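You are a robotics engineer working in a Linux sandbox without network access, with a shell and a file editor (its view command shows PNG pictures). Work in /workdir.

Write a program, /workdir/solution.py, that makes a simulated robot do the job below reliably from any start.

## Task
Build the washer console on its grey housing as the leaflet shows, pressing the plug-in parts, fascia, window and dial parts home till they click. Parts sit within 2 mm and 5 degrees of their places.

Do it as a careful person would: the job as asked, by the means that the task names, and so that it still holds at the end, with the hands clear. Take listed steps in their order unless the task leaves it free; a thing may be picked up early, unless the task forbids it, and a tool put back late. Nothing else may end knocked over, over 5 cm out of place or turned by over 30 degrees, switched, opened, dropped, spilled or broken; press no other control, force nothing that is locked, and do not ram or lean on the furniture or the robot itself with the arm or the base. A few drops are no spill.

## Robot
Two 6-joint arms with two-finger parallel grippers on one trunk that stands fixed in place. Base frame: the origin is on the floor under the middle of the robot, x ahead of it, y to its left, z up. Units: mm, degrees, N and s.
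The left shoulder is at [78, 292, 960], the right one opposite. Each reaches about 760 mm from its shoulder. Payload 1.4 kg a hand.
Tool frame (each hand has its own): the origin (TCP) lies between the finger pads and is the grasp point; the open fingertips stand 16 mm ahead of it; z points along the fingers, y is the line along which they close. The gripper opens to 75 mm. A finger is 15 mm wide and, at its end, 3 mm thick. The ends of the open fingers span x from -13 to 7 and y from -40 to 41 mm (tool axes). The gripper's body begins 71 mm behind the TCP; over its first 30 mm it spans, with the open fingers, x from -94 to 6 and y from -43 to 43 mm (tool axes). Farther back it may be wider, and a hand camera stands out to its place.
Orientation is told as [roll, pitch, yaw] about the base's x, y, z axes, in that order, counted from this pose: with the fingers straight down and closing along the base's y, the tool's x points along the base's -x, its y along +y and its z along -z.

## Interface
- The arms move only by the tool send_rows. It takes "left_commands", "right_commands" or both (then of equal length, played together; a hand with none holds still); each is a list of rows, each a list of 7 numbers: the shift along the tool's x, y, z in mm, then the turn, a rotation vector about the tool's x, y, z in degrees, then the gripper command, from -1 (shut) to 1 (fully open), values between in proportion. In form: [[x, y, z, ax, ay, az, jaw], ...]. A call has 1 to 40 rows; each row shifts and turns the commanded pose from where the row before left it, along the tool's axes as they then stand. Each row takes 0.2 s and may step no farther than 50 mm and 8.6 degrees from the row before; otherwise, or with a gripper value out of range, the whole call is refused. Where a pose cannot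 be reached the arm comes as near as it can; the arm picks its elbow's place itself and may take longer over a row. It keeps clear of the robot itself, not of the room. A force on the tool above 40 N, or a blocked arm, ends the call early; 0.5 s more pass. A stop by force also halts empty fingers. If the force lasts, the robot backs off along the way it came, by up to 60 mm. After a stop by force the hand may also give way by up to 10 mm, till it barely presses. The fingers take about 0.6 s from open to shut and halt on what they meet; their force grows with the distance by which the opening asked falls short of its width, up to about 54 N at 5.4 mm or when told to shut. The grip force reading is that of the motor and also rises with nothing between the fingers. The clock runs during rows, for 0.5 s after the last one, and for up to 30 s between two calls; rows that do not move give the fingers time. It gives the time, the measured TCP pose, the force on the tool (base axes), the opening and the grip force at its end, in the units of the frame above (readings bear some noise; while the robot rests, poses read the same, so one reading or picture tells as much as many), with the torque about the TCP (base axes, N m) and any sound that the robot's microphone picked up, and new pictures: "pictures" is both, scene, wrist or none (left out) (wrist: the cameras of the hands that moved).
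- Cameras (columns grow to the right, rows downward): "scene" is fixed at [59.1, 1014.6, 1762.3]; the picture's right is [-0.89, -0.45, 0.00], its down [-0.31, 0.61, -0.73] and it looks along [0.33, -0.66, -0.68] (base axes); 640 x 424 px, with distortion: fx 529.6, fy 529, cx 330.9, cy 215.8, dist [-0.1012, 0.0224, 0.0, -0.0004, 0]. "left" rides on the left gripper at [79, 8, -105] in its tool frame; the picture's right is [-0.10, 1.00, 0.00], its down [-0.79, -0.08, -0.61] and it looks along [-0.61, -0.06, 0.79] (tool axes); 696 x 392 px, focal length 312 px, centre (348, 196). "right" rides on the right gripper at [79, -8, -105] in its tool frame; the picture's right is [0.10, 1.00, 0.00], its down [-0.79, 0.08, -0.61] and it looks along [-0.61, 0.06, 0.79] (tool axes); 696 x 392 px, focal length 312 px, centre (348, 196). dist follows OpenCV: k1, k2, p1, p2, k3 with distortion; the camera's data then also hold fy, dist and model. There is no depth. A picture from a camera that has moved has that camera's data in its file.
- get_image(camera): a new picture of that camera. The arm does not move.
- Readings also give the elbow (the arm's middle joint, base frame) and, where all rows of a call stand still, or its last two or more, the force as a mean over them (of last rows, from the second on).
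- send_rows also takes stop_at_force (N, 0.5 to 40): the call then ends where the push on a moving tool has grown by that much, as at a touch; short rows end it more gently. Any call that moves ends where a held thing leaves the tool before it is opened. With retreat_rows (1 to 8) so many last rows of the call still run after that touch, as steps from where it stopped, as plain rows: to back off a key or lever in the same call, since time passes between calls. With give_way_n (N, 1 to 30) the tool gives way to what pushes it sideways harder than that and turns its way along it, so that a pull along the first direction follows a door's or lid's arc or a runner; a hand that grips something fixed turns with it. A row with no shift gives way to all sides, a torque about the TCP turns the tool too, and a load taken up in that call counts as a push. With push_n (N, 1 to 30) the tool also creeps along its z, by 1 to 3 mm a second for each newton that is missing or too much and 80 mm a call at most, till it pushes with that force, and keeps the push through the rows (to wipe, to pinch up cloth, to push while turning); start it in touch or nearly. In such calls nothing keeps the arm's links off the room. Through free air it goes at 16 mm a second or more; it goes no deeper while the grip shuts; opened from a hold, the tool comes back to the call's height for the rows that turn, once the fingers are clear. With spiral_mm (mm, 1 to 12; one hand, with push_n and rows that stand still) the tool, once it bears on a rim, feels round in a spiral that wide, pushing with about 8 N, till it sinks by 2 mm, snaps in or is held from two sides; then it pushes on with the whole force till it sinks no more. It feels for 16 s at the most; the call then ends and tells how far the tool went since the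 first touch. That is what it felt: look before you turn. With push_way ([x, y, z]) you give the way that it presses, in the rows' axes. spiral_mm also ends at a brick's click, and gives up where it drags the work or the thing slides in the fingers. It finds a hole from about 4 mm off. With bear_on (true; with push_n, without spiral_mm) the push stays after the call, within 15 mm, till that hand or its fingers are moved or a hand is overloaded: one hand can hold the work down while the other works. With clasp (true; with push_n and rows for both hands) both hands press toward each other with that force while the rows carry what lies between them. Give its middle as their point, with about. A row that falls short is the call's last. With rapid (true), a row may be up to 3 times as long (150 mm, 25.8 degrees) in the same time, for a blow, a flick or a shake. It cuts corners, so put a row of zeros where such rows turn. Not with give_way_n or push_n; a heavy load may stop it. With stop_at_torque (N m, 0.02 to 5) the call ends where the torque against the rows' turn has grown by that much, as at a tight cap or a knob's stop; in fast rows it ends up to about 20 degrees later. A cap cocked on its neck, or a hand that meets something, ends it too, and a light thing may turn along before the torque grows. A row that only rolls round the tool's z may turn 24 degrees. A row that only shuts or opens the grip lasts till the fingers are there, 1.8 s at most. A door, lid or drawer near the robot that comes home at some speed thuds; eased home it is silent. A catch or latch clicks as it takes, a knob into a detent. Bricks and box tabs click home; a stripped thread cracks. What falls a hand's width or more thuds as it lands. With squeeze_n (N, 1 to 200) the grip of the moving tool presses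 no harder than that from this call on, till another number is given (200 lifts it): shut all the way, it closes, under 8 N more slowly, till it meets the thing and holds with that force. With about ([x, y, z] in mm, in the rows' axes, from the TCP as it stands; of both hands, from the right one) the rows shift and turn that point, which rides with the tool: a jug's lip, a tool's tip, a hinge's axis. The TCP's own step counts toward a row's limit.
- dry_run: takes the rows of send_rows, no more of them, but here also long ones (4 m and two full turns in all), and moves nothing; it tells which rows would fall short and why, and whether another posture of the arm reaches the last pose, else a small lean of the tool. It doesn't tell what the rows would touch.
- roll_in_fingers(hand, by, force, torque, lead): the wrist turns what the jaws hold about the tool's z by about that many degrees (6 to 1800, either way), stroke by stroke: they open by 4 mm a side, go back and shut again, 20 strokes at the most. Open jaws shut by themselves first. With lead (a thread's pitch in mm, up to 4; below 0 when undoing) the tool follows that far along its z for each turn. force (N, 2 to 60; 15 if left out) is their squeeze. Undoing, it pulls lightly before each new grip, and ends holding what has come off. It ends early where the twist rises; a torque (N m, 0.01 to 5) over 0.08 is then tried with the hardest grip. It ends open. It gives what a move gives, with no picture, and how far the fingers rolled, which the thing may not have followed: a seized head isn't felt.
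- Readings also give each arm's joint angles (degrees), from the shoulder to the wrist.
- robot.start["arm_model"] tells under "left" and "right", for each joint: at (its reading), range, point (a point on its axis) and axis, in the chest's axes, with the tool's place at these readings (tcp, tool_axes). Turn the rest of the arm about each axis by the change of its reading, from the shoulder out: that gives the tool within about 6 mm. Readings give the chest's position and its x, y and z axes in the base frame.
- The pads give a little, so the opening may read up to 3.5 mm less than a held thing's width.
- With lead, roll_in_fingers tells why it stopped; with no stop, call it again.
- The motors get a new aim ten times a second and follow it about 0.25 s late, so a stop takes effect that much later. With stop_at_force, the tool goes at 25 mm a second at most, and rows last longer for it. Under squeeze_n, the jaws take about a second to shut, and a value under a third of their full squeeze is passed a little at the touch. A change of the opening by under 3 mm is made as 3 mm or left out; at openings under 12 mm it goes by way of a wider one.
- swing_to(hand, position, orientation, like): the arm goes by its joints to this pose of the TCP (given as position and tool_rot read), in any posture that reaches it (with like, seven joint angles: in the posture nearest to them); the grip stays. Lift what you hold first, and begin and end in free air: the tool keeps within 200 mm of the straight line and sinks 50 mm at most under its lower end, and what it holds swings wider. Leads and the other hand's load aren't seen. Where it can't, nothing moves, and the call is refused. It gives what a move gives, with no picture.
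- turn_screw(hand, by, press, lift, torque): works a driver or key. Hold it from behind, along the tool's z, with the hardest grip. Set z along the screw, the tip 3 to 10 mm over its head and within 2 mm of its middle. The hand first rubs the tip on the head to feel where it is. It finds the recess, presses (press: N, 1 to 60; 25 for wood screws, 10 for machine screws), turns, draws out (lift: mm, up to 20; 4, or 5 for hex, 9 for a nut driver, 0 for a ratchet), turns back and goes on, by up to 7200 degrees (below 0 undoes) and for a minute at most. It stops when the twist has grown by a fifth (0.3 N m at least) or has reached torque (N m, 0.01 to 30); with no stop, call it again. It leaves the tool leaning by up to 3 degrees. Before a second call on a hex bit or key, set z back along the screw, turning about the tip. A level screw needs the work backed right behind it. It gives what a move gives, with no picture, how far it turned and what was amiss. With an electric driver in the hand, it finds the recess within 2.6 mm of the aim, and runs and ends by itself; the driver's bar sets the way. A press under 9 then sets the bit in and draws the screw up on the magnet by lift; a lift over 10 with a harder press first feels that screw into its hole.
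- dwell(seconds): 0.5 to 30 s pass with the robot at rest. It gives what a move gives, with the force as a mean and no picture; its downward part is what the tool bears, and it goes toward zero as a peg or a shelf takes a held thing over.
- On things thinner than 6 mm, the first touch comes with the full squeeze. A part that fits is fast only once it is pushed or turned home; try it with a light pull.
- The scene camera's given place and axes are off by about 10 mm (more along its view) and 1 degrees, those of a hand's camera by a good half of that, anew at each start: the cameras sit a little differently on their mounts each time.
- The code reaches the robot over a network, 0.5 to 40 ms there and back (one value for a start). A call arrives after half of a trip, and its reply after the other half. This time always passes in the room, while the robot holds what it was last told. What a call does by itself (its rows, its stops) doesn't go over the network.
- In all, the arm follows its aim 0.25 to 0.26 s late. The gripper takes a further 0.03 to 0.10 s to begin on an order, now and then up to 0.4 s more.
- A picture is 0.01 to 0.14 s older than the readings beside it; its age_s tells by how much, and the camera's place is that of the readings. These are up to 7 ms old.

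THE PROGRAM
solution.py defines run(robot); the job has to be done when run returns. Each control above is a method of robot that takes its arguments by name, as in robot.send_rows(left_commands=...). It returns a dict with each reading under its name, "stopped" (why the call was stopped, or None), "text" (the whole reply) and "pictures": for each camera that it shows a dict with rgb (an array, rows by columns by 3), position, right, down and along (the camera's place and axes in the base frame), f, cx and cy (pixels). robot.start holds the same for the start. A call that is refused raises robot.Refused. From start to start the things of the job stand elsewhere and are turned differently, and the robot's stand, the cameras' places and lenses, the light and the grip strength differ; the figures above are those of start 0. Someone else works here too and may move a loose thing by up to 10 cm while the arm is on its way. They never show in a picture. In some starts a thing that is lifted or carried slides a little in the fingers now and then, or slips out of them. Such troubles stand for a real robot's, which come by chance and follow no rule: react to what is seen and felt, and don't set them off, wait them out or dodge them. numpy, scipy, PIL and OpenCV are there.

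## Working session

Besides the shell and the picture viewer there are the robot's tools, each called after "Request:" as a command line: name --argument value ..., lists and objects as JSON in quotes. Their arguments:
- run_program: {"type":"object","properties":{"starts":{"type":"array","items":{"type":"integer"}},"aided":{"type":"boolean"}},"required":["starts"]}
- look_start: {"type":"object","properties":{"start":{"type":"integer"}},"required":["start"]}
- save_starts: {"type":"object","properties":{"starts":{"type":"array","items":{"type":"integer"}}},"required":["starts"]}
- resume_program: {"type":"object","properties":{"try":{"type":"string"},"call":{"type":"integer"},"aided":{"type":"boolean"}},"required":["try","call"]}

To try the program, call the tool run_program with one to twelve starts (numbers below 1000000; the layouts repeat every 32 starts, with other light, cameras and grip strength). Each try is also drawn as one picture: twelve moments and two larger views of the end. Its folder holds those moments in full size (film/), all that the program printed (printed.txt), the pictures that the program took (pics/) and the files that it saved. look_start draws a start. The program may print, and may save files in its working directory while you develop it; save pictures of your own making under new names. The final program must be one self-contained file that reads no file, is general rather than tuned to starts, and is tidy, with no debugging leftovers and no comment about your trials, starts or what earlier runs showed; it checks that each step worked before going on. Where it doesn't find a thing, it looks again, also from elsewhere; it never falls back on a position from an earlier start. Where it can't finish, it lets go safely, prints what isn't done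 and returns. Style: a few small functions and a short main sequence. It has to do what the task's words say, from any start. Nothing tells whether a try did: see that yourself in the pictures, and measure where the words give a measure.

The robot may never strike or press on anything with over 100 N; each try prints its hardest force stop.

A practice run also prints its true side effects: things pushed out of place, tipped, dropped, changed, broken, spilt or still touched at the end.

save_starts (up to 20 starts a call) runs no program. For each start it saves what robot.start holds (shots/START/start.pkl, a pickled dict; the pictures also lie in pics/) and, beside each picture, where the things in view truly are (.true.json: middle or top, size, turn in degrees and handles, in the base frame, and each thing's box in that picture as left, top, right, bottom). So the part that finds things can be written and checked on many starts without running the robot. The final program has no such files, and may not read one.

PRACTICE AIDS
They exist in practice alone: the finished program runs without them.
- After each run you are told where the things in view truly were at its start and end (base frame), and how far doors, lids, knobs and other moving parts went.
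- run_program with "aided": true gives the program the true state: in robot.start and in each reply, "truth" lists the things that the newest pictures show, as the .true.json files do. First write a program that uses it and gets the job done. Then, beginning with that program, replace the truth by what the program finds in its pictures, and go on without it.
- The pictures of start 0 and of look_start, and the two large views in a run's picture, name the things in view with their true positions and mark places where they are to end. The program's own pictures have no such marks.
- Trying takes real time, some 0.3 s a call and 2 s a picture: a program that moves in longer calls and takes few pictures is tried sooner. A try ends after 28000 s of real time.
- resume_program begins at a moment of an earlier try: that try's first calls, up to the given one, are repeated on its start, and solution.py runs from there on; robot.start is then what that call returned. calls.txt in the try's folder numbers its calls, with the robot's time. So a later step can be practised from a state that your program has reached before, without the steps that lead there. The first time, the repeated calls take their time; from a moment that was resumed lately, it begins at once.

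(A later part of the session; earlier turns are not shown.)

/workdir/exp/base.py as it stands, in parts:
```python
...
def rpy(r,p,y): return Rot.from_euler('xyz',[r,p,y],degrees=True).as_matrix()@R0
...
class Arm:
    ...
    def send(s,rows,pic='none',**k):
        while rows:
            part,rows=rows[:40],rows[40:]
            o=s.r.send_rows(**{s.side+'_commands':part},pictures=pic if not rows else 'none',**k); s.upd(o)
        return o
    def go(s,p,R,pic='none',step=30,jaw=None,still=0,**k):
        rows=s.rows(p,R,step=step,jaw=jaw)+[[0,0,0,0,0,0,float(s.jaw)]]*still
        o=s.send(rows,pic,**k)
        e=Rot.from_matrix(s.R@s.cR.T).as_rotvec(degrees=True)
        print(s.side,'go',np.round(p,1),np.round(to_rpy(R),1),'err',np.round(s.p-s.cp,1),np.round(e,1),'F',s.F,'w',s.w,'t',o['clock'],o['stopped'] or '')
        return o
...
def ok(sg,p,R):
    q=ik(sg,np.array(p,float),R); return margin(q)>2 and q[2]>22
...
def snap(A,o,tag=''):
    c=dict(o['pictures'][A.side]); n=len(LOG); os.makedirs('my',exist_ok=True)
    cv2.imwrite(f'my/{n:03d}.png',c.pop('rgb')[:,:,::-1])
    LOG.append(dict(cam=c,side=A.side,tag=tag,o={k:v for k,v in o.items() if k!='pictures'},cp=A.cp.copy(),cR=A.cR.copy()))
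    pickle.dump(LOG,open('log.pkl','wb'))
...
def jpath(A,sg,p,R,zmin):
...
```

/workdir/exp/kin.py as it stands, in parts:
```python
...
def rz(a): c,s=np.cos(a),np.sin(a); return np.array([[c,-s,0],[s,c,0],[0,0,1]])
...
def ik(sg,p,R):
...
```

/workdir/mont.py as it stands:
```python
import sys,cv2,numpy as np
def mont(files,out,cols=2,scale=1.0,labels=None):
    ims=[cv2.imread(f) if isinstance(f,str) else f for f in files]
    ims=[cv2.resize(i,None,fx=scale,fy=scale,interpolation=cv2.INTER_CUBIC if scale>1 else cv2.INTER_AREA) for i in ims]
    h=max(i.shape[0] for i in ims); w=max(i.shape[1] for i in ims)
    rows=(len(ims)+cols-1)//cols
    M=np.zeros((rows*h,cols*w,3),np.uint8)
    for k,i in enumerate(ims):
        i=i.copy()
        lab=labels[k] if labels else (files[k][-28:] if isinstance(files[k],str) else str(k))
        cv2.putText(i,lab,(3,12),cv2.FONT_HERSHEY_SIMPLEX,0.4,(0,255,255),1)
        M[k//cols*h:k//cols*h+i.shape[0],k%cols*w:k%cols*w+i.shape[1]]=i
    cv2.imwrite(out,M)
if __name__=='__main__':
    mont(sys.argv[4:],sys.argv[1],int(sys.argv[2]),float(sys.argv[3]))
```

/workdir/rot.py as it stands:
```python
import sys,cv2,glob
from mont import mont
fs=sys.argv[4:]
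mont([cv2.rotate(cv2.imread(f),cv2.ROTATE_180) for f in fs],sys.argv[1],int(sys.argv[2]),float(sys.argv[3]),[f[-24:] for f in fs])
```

View /workdir/v/a.png

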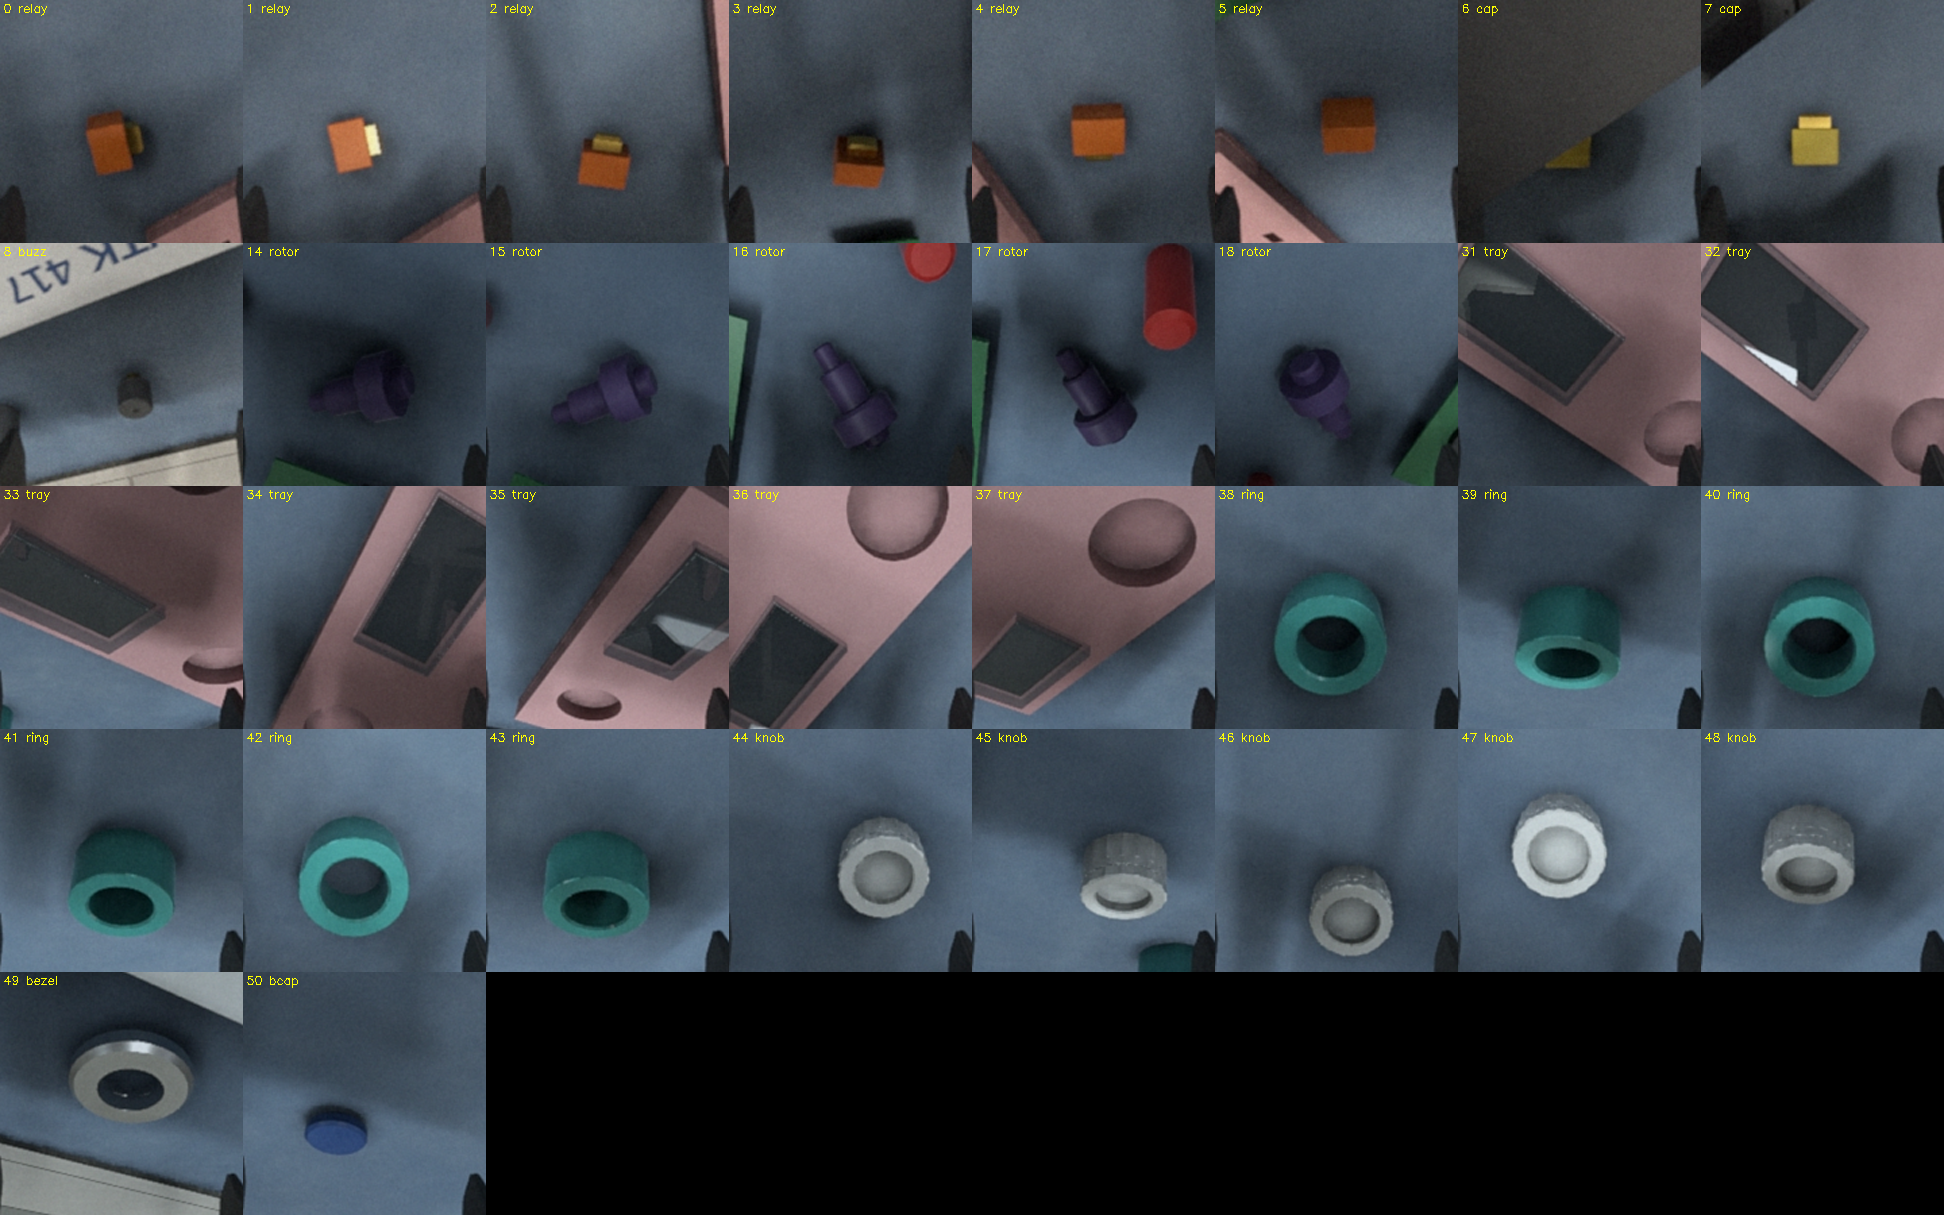

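```bash
cd /workdir; cat > exp/e4.py <<'E'
def run(robot):
    L=Arm(robot,'left'); R=Arm(robot,'right')
    Rr=rz(np.radians(75))@rpy(0,-68,0)
    pr=np.array([340,-70,930.])
    print(ik(-1,pr,Rr))
    o=R.send(jpath(R,-1,pr,Rr,800))
    campos=pr+Rr@[79,0,-105]; d=Rr@np.array([-0.36,0,0.93]); print(campos,d)
    for dist,dz in ((330,-75),):
      for yaw,jaw in ((-15,1),(-60,1),(-105,1),(-105,-1),(-150,-1),(30,-1),(75,-1),(75,1),(-15,-1)):
        c=campos+d*dist+[0,0,dz]
        Rl=rpy(0,0,yaw); p=c+Rl@[20,0,0]
        if not ok(1,p,Rl): print('skip',yaw); continue
        L.jaw=jaw
        o=L.send(jpath(L,1,p,Rl,800)+[[0,0,0,0,0,0,L.jaw]]*4)
        print(o['stopped'],'short' in o['text'])
        o=R.send([[0,0,0,0,0,0,1]],'wrist'); snap(R,o,str(yaw))
    for A,sg in ((R,-1),(L,1)):
        A.send(jpath(A,sg,[330,330*sg,900],rpy(0,0,0),800))
        for jaw in (1,0.5,0,-0.5,-0.8,-1):
            A.jaw=jaw; o=A.send([[0,0,0,0,0,0,jaw]]*4,'wrist'); snap(A,o,'jaw'); print(jaw,A.w,o[A.side+'_grip_force'])
E
cat exp/kin.py exp/base.py exp/e4.py > solution.py
```

```text
(no output)
```

Request:
run_program --starts '[1]' --aided true

```text
start 1: the program ran to its end; ended at 59 s after 31 calls; force stops 0; side effects: none; picture: runs/009_start1/film.png
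truly, at the start (base frame, mm): console housing middle [410.0, 0.0, 749.0], turned -90.0 degrees; circuit board middle [315.0, 0.0, 763.0], turned -90.0 degrees; key frame middle [540.0, 266.0, 746.0], turned -105.0 degrees; red push key middle [243.0, -179.0, 755.0], turned 113.0 degrees; blue push key middle [218.0, -269.0, 755.0], turned -95.0 degrees; grey push key middle [586.0, 17.0, 755.0], turned -54.0 degrees; grey push key middle [207.0, 159.0, 755.0], turned 65.0 degrees; grey push key middle [255.0, 19.0, 755.0], turned -30.0 degrees; green push key middle [359.0, -21.0, 755.0], turned 96.0 degrees; light ring middle [534.0, -303.0, 751.0], turned 24.0 degrees; console fascia middle [490.0, -14.0, 756.0], turned -89.0 degrees; relay middle [611.0, 236.0, 747.0], turned -3.0 degrees; relay middle [321.0, 203.0, 747.0], turned -22.0 degrees; film capacitor middle [207.0, 57.0, 745.0], turned 56.0 degrees; buzzer middle [588.0, 78.0, 748.0], turned -117.0 degrees; time display middle [502.0, 404.0, 746.0], turned -48.0 degrees
truly, at the end (base frame, mm): console housing middle [410.0, 0.0, 749.0], turned -90.0 degrees; circuit board middle [315.0, 0.0, 763.0], turned -90.0 degrees; key frame middle [540.0, 266.0, 746.0], turned -105.0 degrees; red push key middle [243.0, -179.0, 755.0], turned 113.0 degrees; blue push key middle [218.0, -269.0, 755.0], turned -95.0 degrees; grey push key middle [586.0, 17.0, 755.0], turned -54.0 degrees; grey push key middle [207.0, 159.0, 755.0], turned 65.0 degrees; grey push key middle [255.0, 19.0, 755.0], turned -30.0 degrees; green push key middle [359.0, -21.0, 755.0], turned 96.0 degrees; light ring middle [534.0, -303.0, 751.0], turned 24.0 degrees; console fascia middle [490.0, -14.0, 756.0], turned -89.0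 degrees; relay middle [611.0, 236.0, 747.0], turned -3.0 degrees; relay middle [321.0, 203.0, 747.0], turned -22.0 degrees; film capacitor middle [207.0, 57.0, 745.0], turned 56.0 degrees; buzzer middle [588.0, 78.0, 748.0], turned -117.0 degrees; time display middle [502.0, 404.0, 746.0], turned -48.0 degrees
[ 21.64780226  -4.84235    144.66534789 -15.72969268  41.93547349
 -26.72662615]
[ 307.14338147 -192.62256972  896.0861678 ] [ 0.25807866  0.96316266 -0.01459794]
None False
None False
None False
None False
skip -150
None False
None False
None False
None False
1 75.0 0.1
0.5 56.1 0.0
0 38.1 0.0
-0.5 18.9 0.1
-0.8 7.9 0.1
-1 0.0 39.0
1 74.6 0.1
0.5 56.5 0.0
0 37.6 0.1
-0.5 18.7 0.1
-0.8 7.3 0.1
-1 0.0 36.2
```

```bash
cd /workdir; python3 rot.py v/a.png 3 0.95 runs/009_start1/my/00{0,1,2,3,4,5,6,7,8}.png
```

```text
(no output)
```

View /workdir/v/a.png

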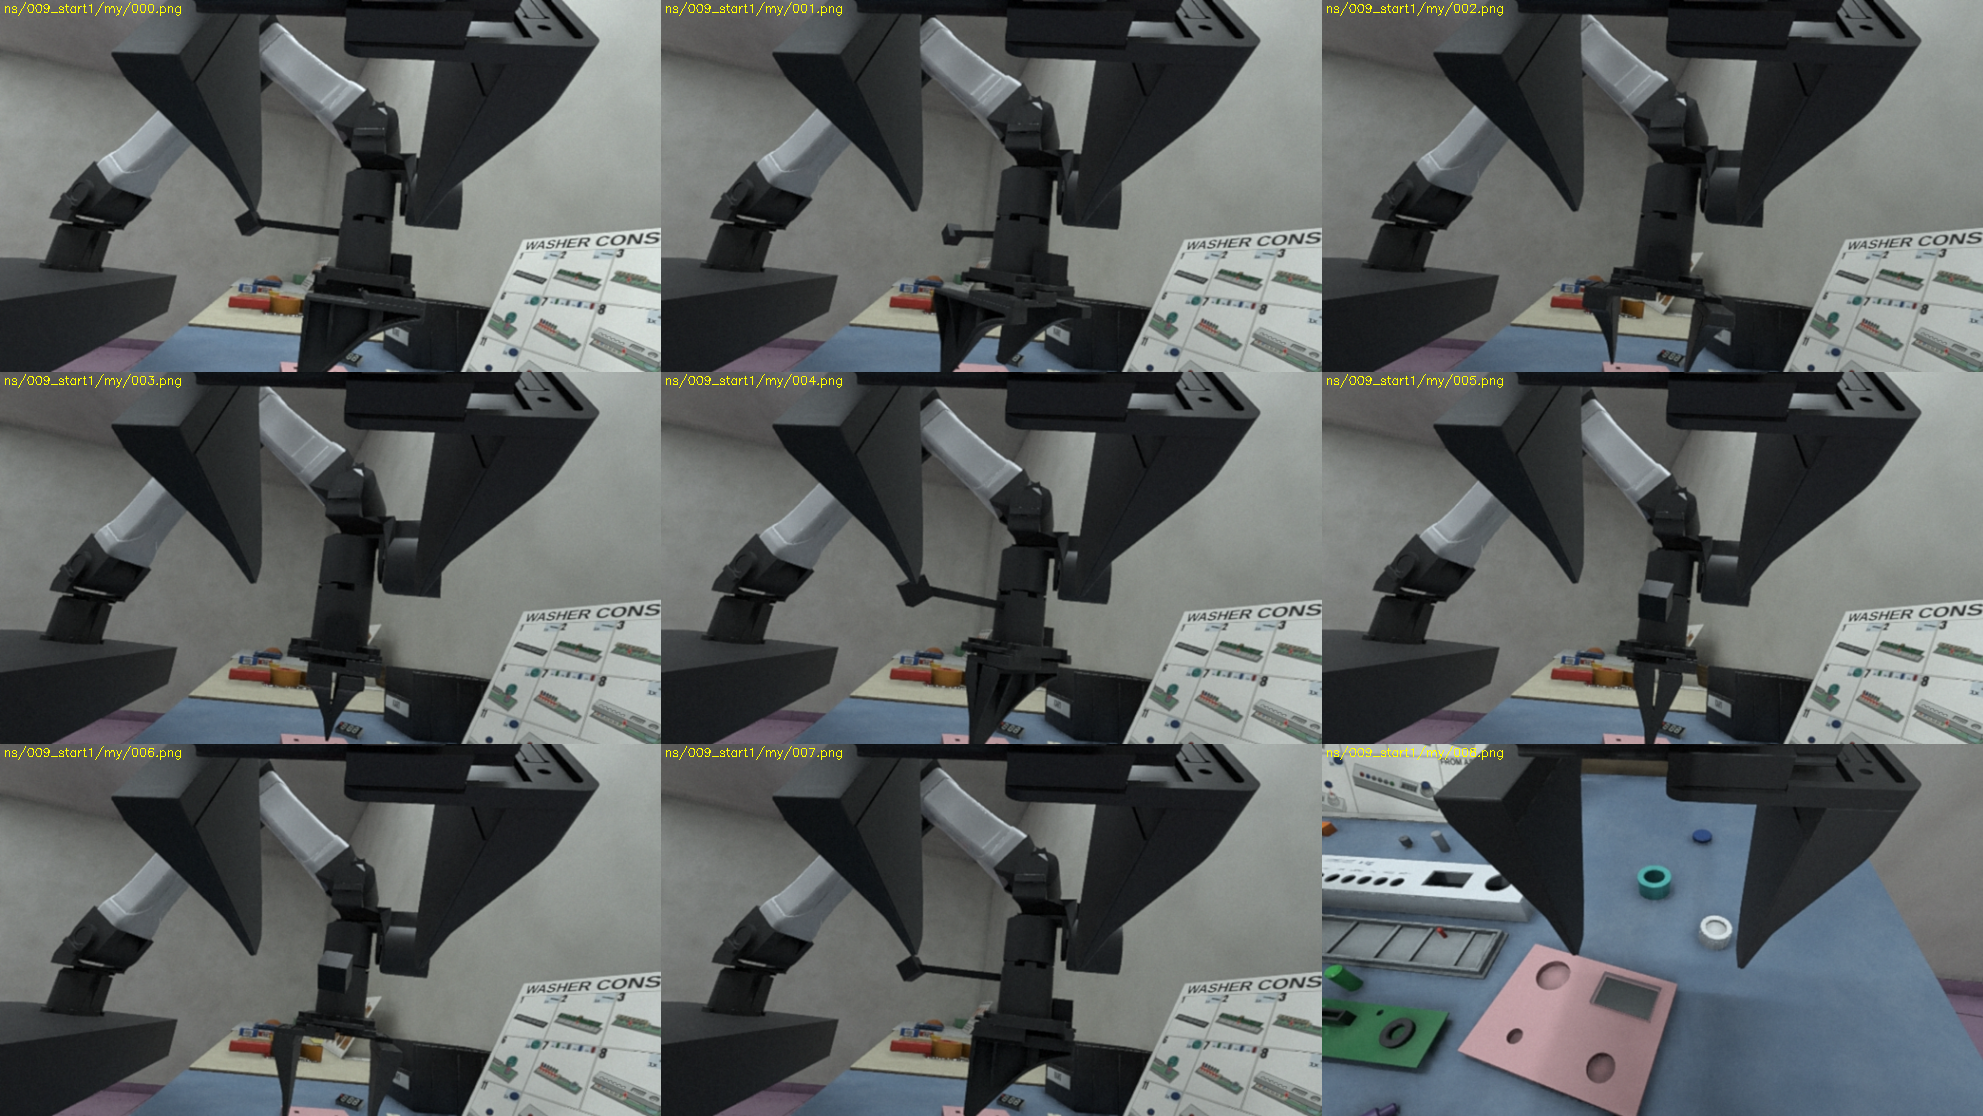

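```bash
cd /workdir; cat > exp/e4.py <<'E'
def run(robot):
    L=Arm(robot,'left'); R=Arm(robot,'right')
    Rr=rz(np.radians(75))@rpy(0,-58,0)
    pr=np.array([340,-70,880.])
    o=R.send(jpath(R,-1,pr,Rr,800))
    campos=pr+Rr@[79,0,-105]; d=Rr@np.array([-0.36,0,0.93]); print(campos,d)
    for dist,dz in ((235,0),):
      for yaw,jaw in ((-15,-1),(-15,1),(-45,1),(-105,1),(75,-1),(75,1)):
        c=campos+d*dist+[0,0,dz]
        Rl=rpy(0,0,yaw); p=c+Rl@[10,0,0]; p[2]=825
        if yaw==75 or yaw==-105: p+=d*[1,1,0]*50
        if not ok(1,p,Rl): print('skip',yaw); continue
        L.jaw=jaw
        if L.cp[2]<900: L.go(L.cp+[20,70,0],L.cR)
        L.send(jpath(L,1,p+[20,70,0],Rl,800))
        o=L.go(p,Rl,still=3)
        o=R.send([[0,0,0,0,0,0,1]],'wrist'); snap(R,o,str(yaw))
E
cat exp/kin.py exp/base.py exp/e4.py > solution.py
```

```text
(no output)
```

Request:
run_program --starts '[1]' --aided true

```text
start 1: the program ran to its end; ended at 38 s after 24 calls; force stops 0; side effects: none; picture: runs/010_start1/film.png
truly, at the start (base frame, mm): console housing middle [410.0, 0.0, 749.0], turned -90.0 degrees; circuit board middle [315.0, 0.0, 763.0], turned -90.0 degrees; key frame middle [540.0, 266.0, 746.0], turned -105.0 degrees; red push key middle [243.0, -179.0, 755.0], turned 113.0 degrees; blue push key middle [218.0, -269.0, 755.0], turned -95.0 degrees; grey push key middle [586.0, 17.0, 755.0], turned -54.0 degrees; grey push key middle [207.0, 159.0, 755.0], turned 65.0 degrees; grey push key middle [255.0, 19.0, 755.0], turned -30.0 degrees; green push key middle [359.0, -21.0, 755.0], turned 96.0 degrees; light ring middle [534.0, -303.0, 751.0], turned 24.0 degrees; console fascia middle [490.0, -14.0, 756.0], turned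 -89.0 degrees; relay middle [611.0, 236.0, 747.0], turned -3.0 degrees; relay middle [321.0, 203.0, 747.0], turned -22.0 degrees; film capacitor middle [207.0, 57.0, 745.0], turned 56.0 degrees; buzzer middle [588.0, 78.0, 748.0], turned -117.0 degrees; time display middle [502.0, 404.0, 746.0], turned -48.0 degrees
truly, at the end (base frame, mm): console housing middle [410.0, 0.0, 749.0], turned -90.0 degrees; circuit board middle [315.0, 0.0, 763.0], turned -90.0 degrees; key frame middle [540.0, 266.0, 746.0], turned -105.0 degrees; red push key middle [243.0, -179.0, 755.0], turned 113.0 degrees; blue push key middle [218.0, -269.0, 755.0], turned -95.0 degrees; grey push key middle [586.0, 17.0, 755.0], turned -54.0 degrees; grey push key middle [207.0, 159.0, 755.0], turned 65.0 degrees; grey push key middle [255.0, 19.0, 755.0], turned -30.0 degrees; green push key middle [359.0, -21.0, 755.0], turned 96.0 degrees; light ring middle [534.0, -303.0, 751.0], turned 24.0 degrees; console fascia middle [490.0, -14.0, 756.0], turned -89.0 degrees; relay middle [611.0, 236.0, 747.0], turned -3.0 degrees; relay middle [321.0, 203.0, 747.0], turned -22.0 degrees; film capacitor middle [207.0, 57.0, 745.0], turned 56.0 degrees; buzzer middle [588.0, 78.0, 748.0], turned -117.0 degrees; time display middle [502.0, 404.0, 746.0], turned -48.0 degrees
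[ 306.11834252 -196.44806714  868.64572315] [ 0.25350178  0.94608152 -0.1875276 ]
left go [356.   28.5 825. ] [  0.   0. -15.] err [-0.5 -0.3  0.5] [-0.2 -0.1 -0. ] F [-0.5  0.9 -0.3] w 0.0 t 7.6 
left go [376.   98.5 825. ] [  0.   0. -15.] err [-0.2  0.6 -2.9] [0.1 0.3 0.1] F [ 0.3 -1.7 -1.1] w 75.0 t 9.4 
left go [356.   28.5 825. ] [  0.   0. -15.] err [ 1.7  1.2 -0.1] [-0.4 -0.2 -0.2] F [-0.7  0.2 -0.6] w 75.0 t 11.8 
left go [376.   98.5 825. ] [  0.   0. -15.] err [ 0.5  1.2 -2.3] [0.1 0.3 0.1] F [ 1.5 -1.   0. ] w 75.0 t 13.7 
left go [358.6  33.  825. ] [  0.   0. -45.] err [2.  6.3 0.7] [0.4 0.3 0.6] F [ 0.3  0.5 -0.2] w 74.8 t 16.9 
left go [378.6 103.  825. ] [  0.   0. -45.] err [ 0.4  2.2 -0.8] [0.4 0.1 0.2] F [ 2.  -1.  -0.6] w 75.0 t 18.8 
left go [381.   82.8 825. ] [   0.    0. -105.] err [0.7 2.1 1.2] [-0.3 -0.3 -0.1] F [-0.3 -0.4 -1.1] w 75.0 t 23.2 
left go [401.  152.8 825. ] [   0.    0. -105.] err [-1.3  1.2 -2.1] [0.1 0.1 0.4] F [-0.3 -1.2  0. ] w 0.0 t 25.0 
left go [375.8  63.5 825. ] [ 0.  0. 75.] err [0.4 0.3 1.6] [-0.4 -0.2  0.1] F [0.2 0.  0.7] w 0.0 t 33.0 
left go [395.8 133.5 825. ] [ 0.  0. 75.] err [ 0.7 -0.  -0.8] [-0.   0.2  0.2] F [ 1.   0.5 -1. ] w 75.0 t 34.9 
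left go [375.8  63.5 825. ] [ 0.  0. 75.] err [ 1.3 -0.1  2.4] [-0.4 -0.2 -0.1] F [-0.6 -0.2 -0.9] w 75.0 t 37.3
```

```bash
cd /workdir; python3 - <<'E'
import cv2,numpy as np
from mont import mont
ims=[]
for i in range(6):
    im=cv2.rotate(cv2.imread(f'runs/010_start1/my/{i:03d}.png'),cv2.ROTATE_180)[60:392,170:520]
    ims.append((255*(im/255.)**0.6).astype(np.uint8))
mont(ims,'v/a.png',3,1.8)
E
```

```text
(no output)
```

View /workdir/v/a.png

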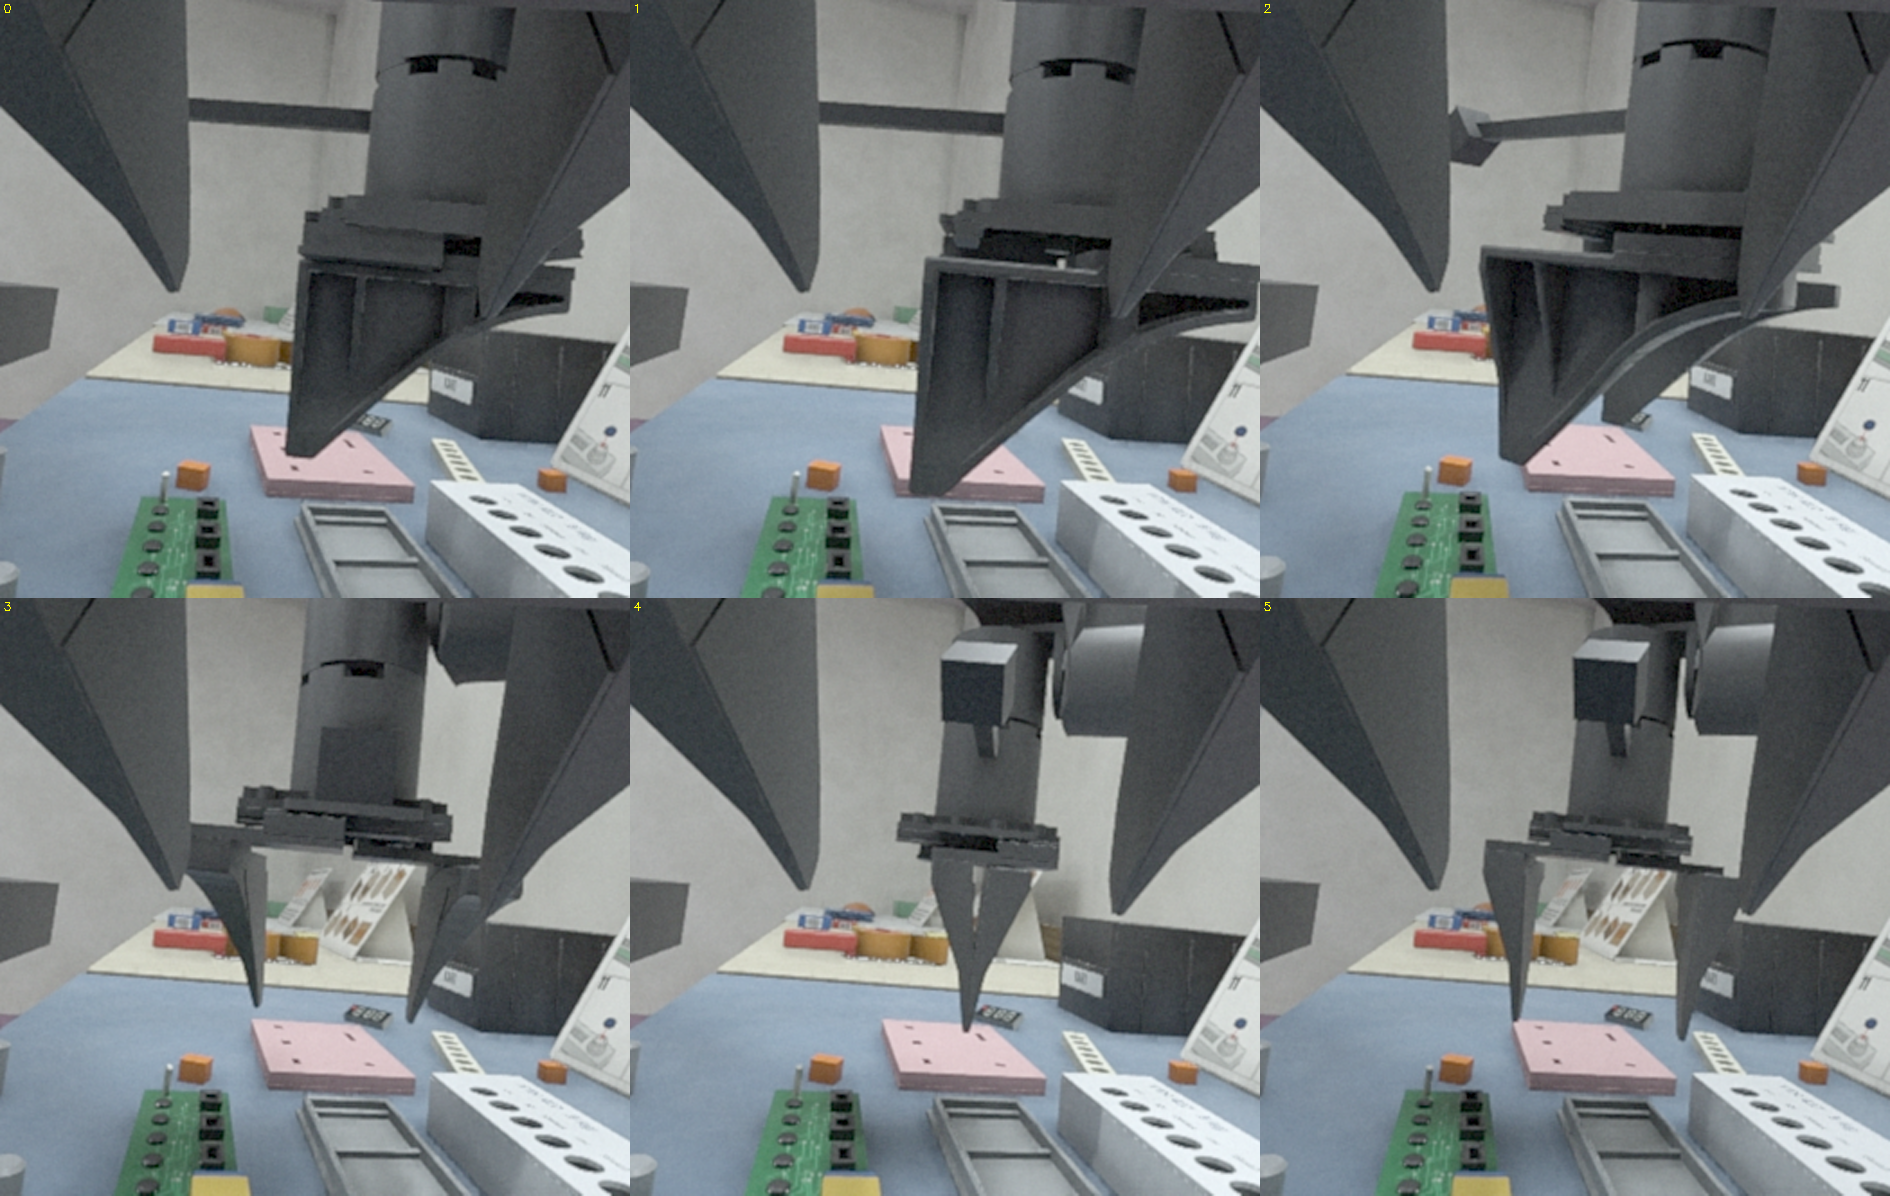

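```bash
cd /workdir; cat > zoom.py <<'E'
import sys,cv2,numpy as np
def zoom(f,x0,y0,x1,y1,s=4,g=0.7,grid=20):
    im=cv2.imread(f) if isinstance(f,str) else f
    M=np.array([[s,0,-x0*s],[0,s,-y0*s]],float)
    z=cv2.warpAffine(im,M,((x1-x0)*s,(y1-y0)*s),flags=cv2.INTER_CUBIC)
    z=(255*(z/255.)**g).astype(np.uint8)
    if grid:
      for x in range(-(-x0//grid)*grid,x1,grid):
        cv2.line(z,((x-x0)*s,0),((x-x0)*s,8),(0,255,255),1); cv2.putText(z,str(x),((x-x0)*s-10,20),0,0.35,(0,255,255),1)
      for y in range(-(-y0//grid)*grid,y1,grid):
        cv2.line(z,(0,(y-y0)*s),(8,(y-y0)*s),(0,255,255),1); cv2.putText(z,str(y),(10,(y-y0)*s+4),0,0.35,(0,255,255),1)
    return z
E
python3 - <<'E'
import sys; sys.path.insert(0,'/workdir')
from zoom import *
# board corners in 006/007 (approximate, from the montage)
im=cv2.imread('runs/006_start1/my/007.png')
K=np.array([[312.3,0,348],[0,312.3,196],[0,0,1]])
z=zoom(im,60,30,640,200,3); cv2.imwrite('v/a.png',np.vstack([z,zoom('runs/006_start1/my/006.png',60,30,640,200,3)]))
E
```

```text
(no output)
```

View /workdir/v/a.png

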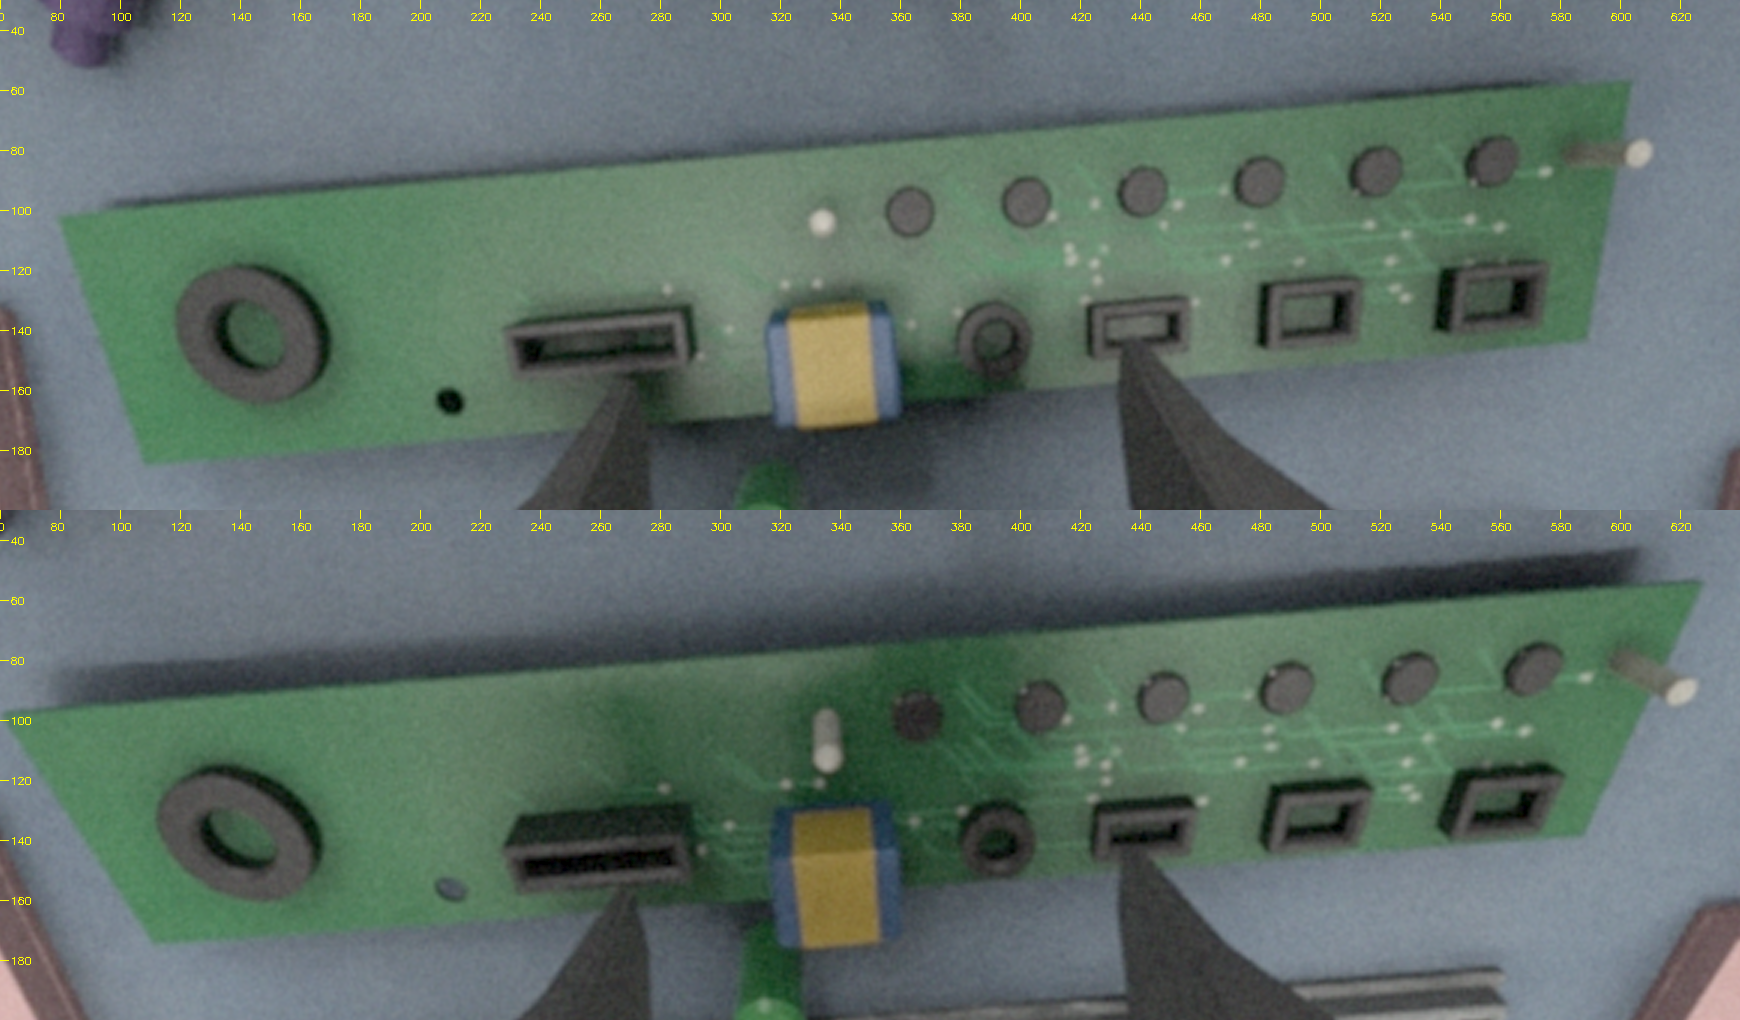

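```bash
cd /workdir; cat > tri.py <<'E'
import cv2,numpy as np,pickle
from scipy.spatial.transform import Rotation as Rot
np.set_printoptions(precision=1,suppress=True,linewidth=150)
K=np.array([[312.3,0,348],[0,312.3,196],[0,0,1]])
def pnp(X,u):
    _,r,t=cv2.solvePnP(np.array(X,float),np.array(u,float),K,None,flags=cv2.SOLVEPNP_SQPNP)
    _,r,t=cv2.solvePnP(np.array(X,float),np.array(u,float),K,None,r,t,True)
    R=cv2.Rodrigues(r)[0]; e=cv2.projectPoints(np.array(X,float),r,t,K,None)[0][:,0]-u
    print('pnp err',np.abs(e).max().round(2)); return R.T,-R.T@t[:,0]
def rayd(C,u): d=C[0]@np.linalg.inv(K)@[u[0],u[1],1]; return d/np.linalg.norm(d)
def at(C,u,z): d=rayd(C,u); return C[1]+d*(z-C[1][2])/d[2]
def tri(Cs,us):
    A=0;b=0
    for C,u in zip(Cs,us):
        d=rayd(C,u);P=np.eye(3)-np.outer(d,d);A=A+P;b=b+P@C[1]
    return np.linalg.solve(A,b)
E
python3 - <<'E'
import sys; sys.path.insert(0,'/workdir')
from tri import *
a=lambda x,y:(60+x/3,30+y/3); b=lambda x,y:(60+x/3,30+(y-510)/3)
X=[(140.5,-23.5,0),(-140.5,-23.5,0),(-140.5,23.5,0),(140.5,23.5,0)]
A=pnp(X,np.array([a(60,217),a(1631,82),a(1587,340),a(146,465)])); B=pnp(X,np.array([b(3,714),b(1703,580),b(1584,835),b(152,943)]))
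L=pickle.load(open('runs/006_start1/log.pkl','rb'))
W=np.array([[0,1,0],[-1,0,0],[0,0,1.]])
for C,i in((A,7),(B,6)):
    c=L[i]['cam']; print(W@C[1]+[315,0,754],c['position'],Rot.from_matrix(W@C[0]@np.array([c['right'],c['down'],c['along']])).as_rotvec(degrees=True))
F={'pin1':((822,222),(828,758)),'pin2':((1639,153),(1682,692)),'sw1':((910,212),(917,719)),'sw6':((1494,161),(1537,672)),'hole':((450,401),(451,888)),'dial':((249,334),(238,838)),
'buz':((995,341),(998,845)),'dispA':((504,326),(505,851)),'dispB':((694,361),(694,879)),'capA':((1089,305),(1093,821)),'capB':((1188,351),(1192,852)),'r1A':((1270,287),(1277,799)),'r1B':((1358,340),(1358,840)),
'r2A':((1453,269),(1471,781)),'r2B':((1541,323),(1541,826)),'trA':((767,325),(772,858)),'trB':((901,418),(898,943))}
for k,(u,v) in F.items(): print(k,tri((A,B),(a(*u),b(*v))))
for u in ((176,332),(216,330),(285,335)): print(at(A,a(*u),6))
E
```

```text
pnp err 0.75
pnp err 0.64
[296.6  -2.8 932.2] [293.1   8.1 930.5] [ 3.5 -1.   0.7]
[241.6   1.1 911.7] [238.4   6.6 907.8] [ 2.2 -0.9  1.6]
pin1 [  4.5 -11.8  16.8]
pin2 [-130.9  -11.6   16.4]
sw1 [-10.9 -11.7   3.5]
sw6 [-114.9  -11.9    4.6]
hole [79.  15.7  0.4]
dial [109.6  -0.5   5.8]
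buz [-24.9  12.3   5.9]
dispA [60.2  0.8 15.7]
dispB [29.5  9.7 14.3]
capA [-41.1   6.5  10.2]
capB [-61.4  17.4   4.8]
r1A [-74.6   6.5   7.3]
r1B [-93.8  18.5   3.3]
r2A [-108.7    6.2    6.6]
r2B [-128.    18.1    3.9]
trA [15.3  3.9 19.4]
trB [-5.5 21.2 21.9]
[122.7  -2.1   6. ]
[115.6  -1.8   6. ]
[103.7   0.1   6. ]
```

```bash
cd /workdir; python3 - <<'E'
import sys; sys.path.insert(0,'/workdir')
from zoom import *
from mont import mont
ims=[zoom(f'runs/008_start1/my/{i:03d}.png',150,0,696,260,1,grid=0) for i in (19,21,22,23,24,25,27,29,30)]
mont(ims,'v/a.png',3,1.2,[str(i) for i in (19,21,22,23,24,25,27,29,30)])
E
```

```text
(no output)
```

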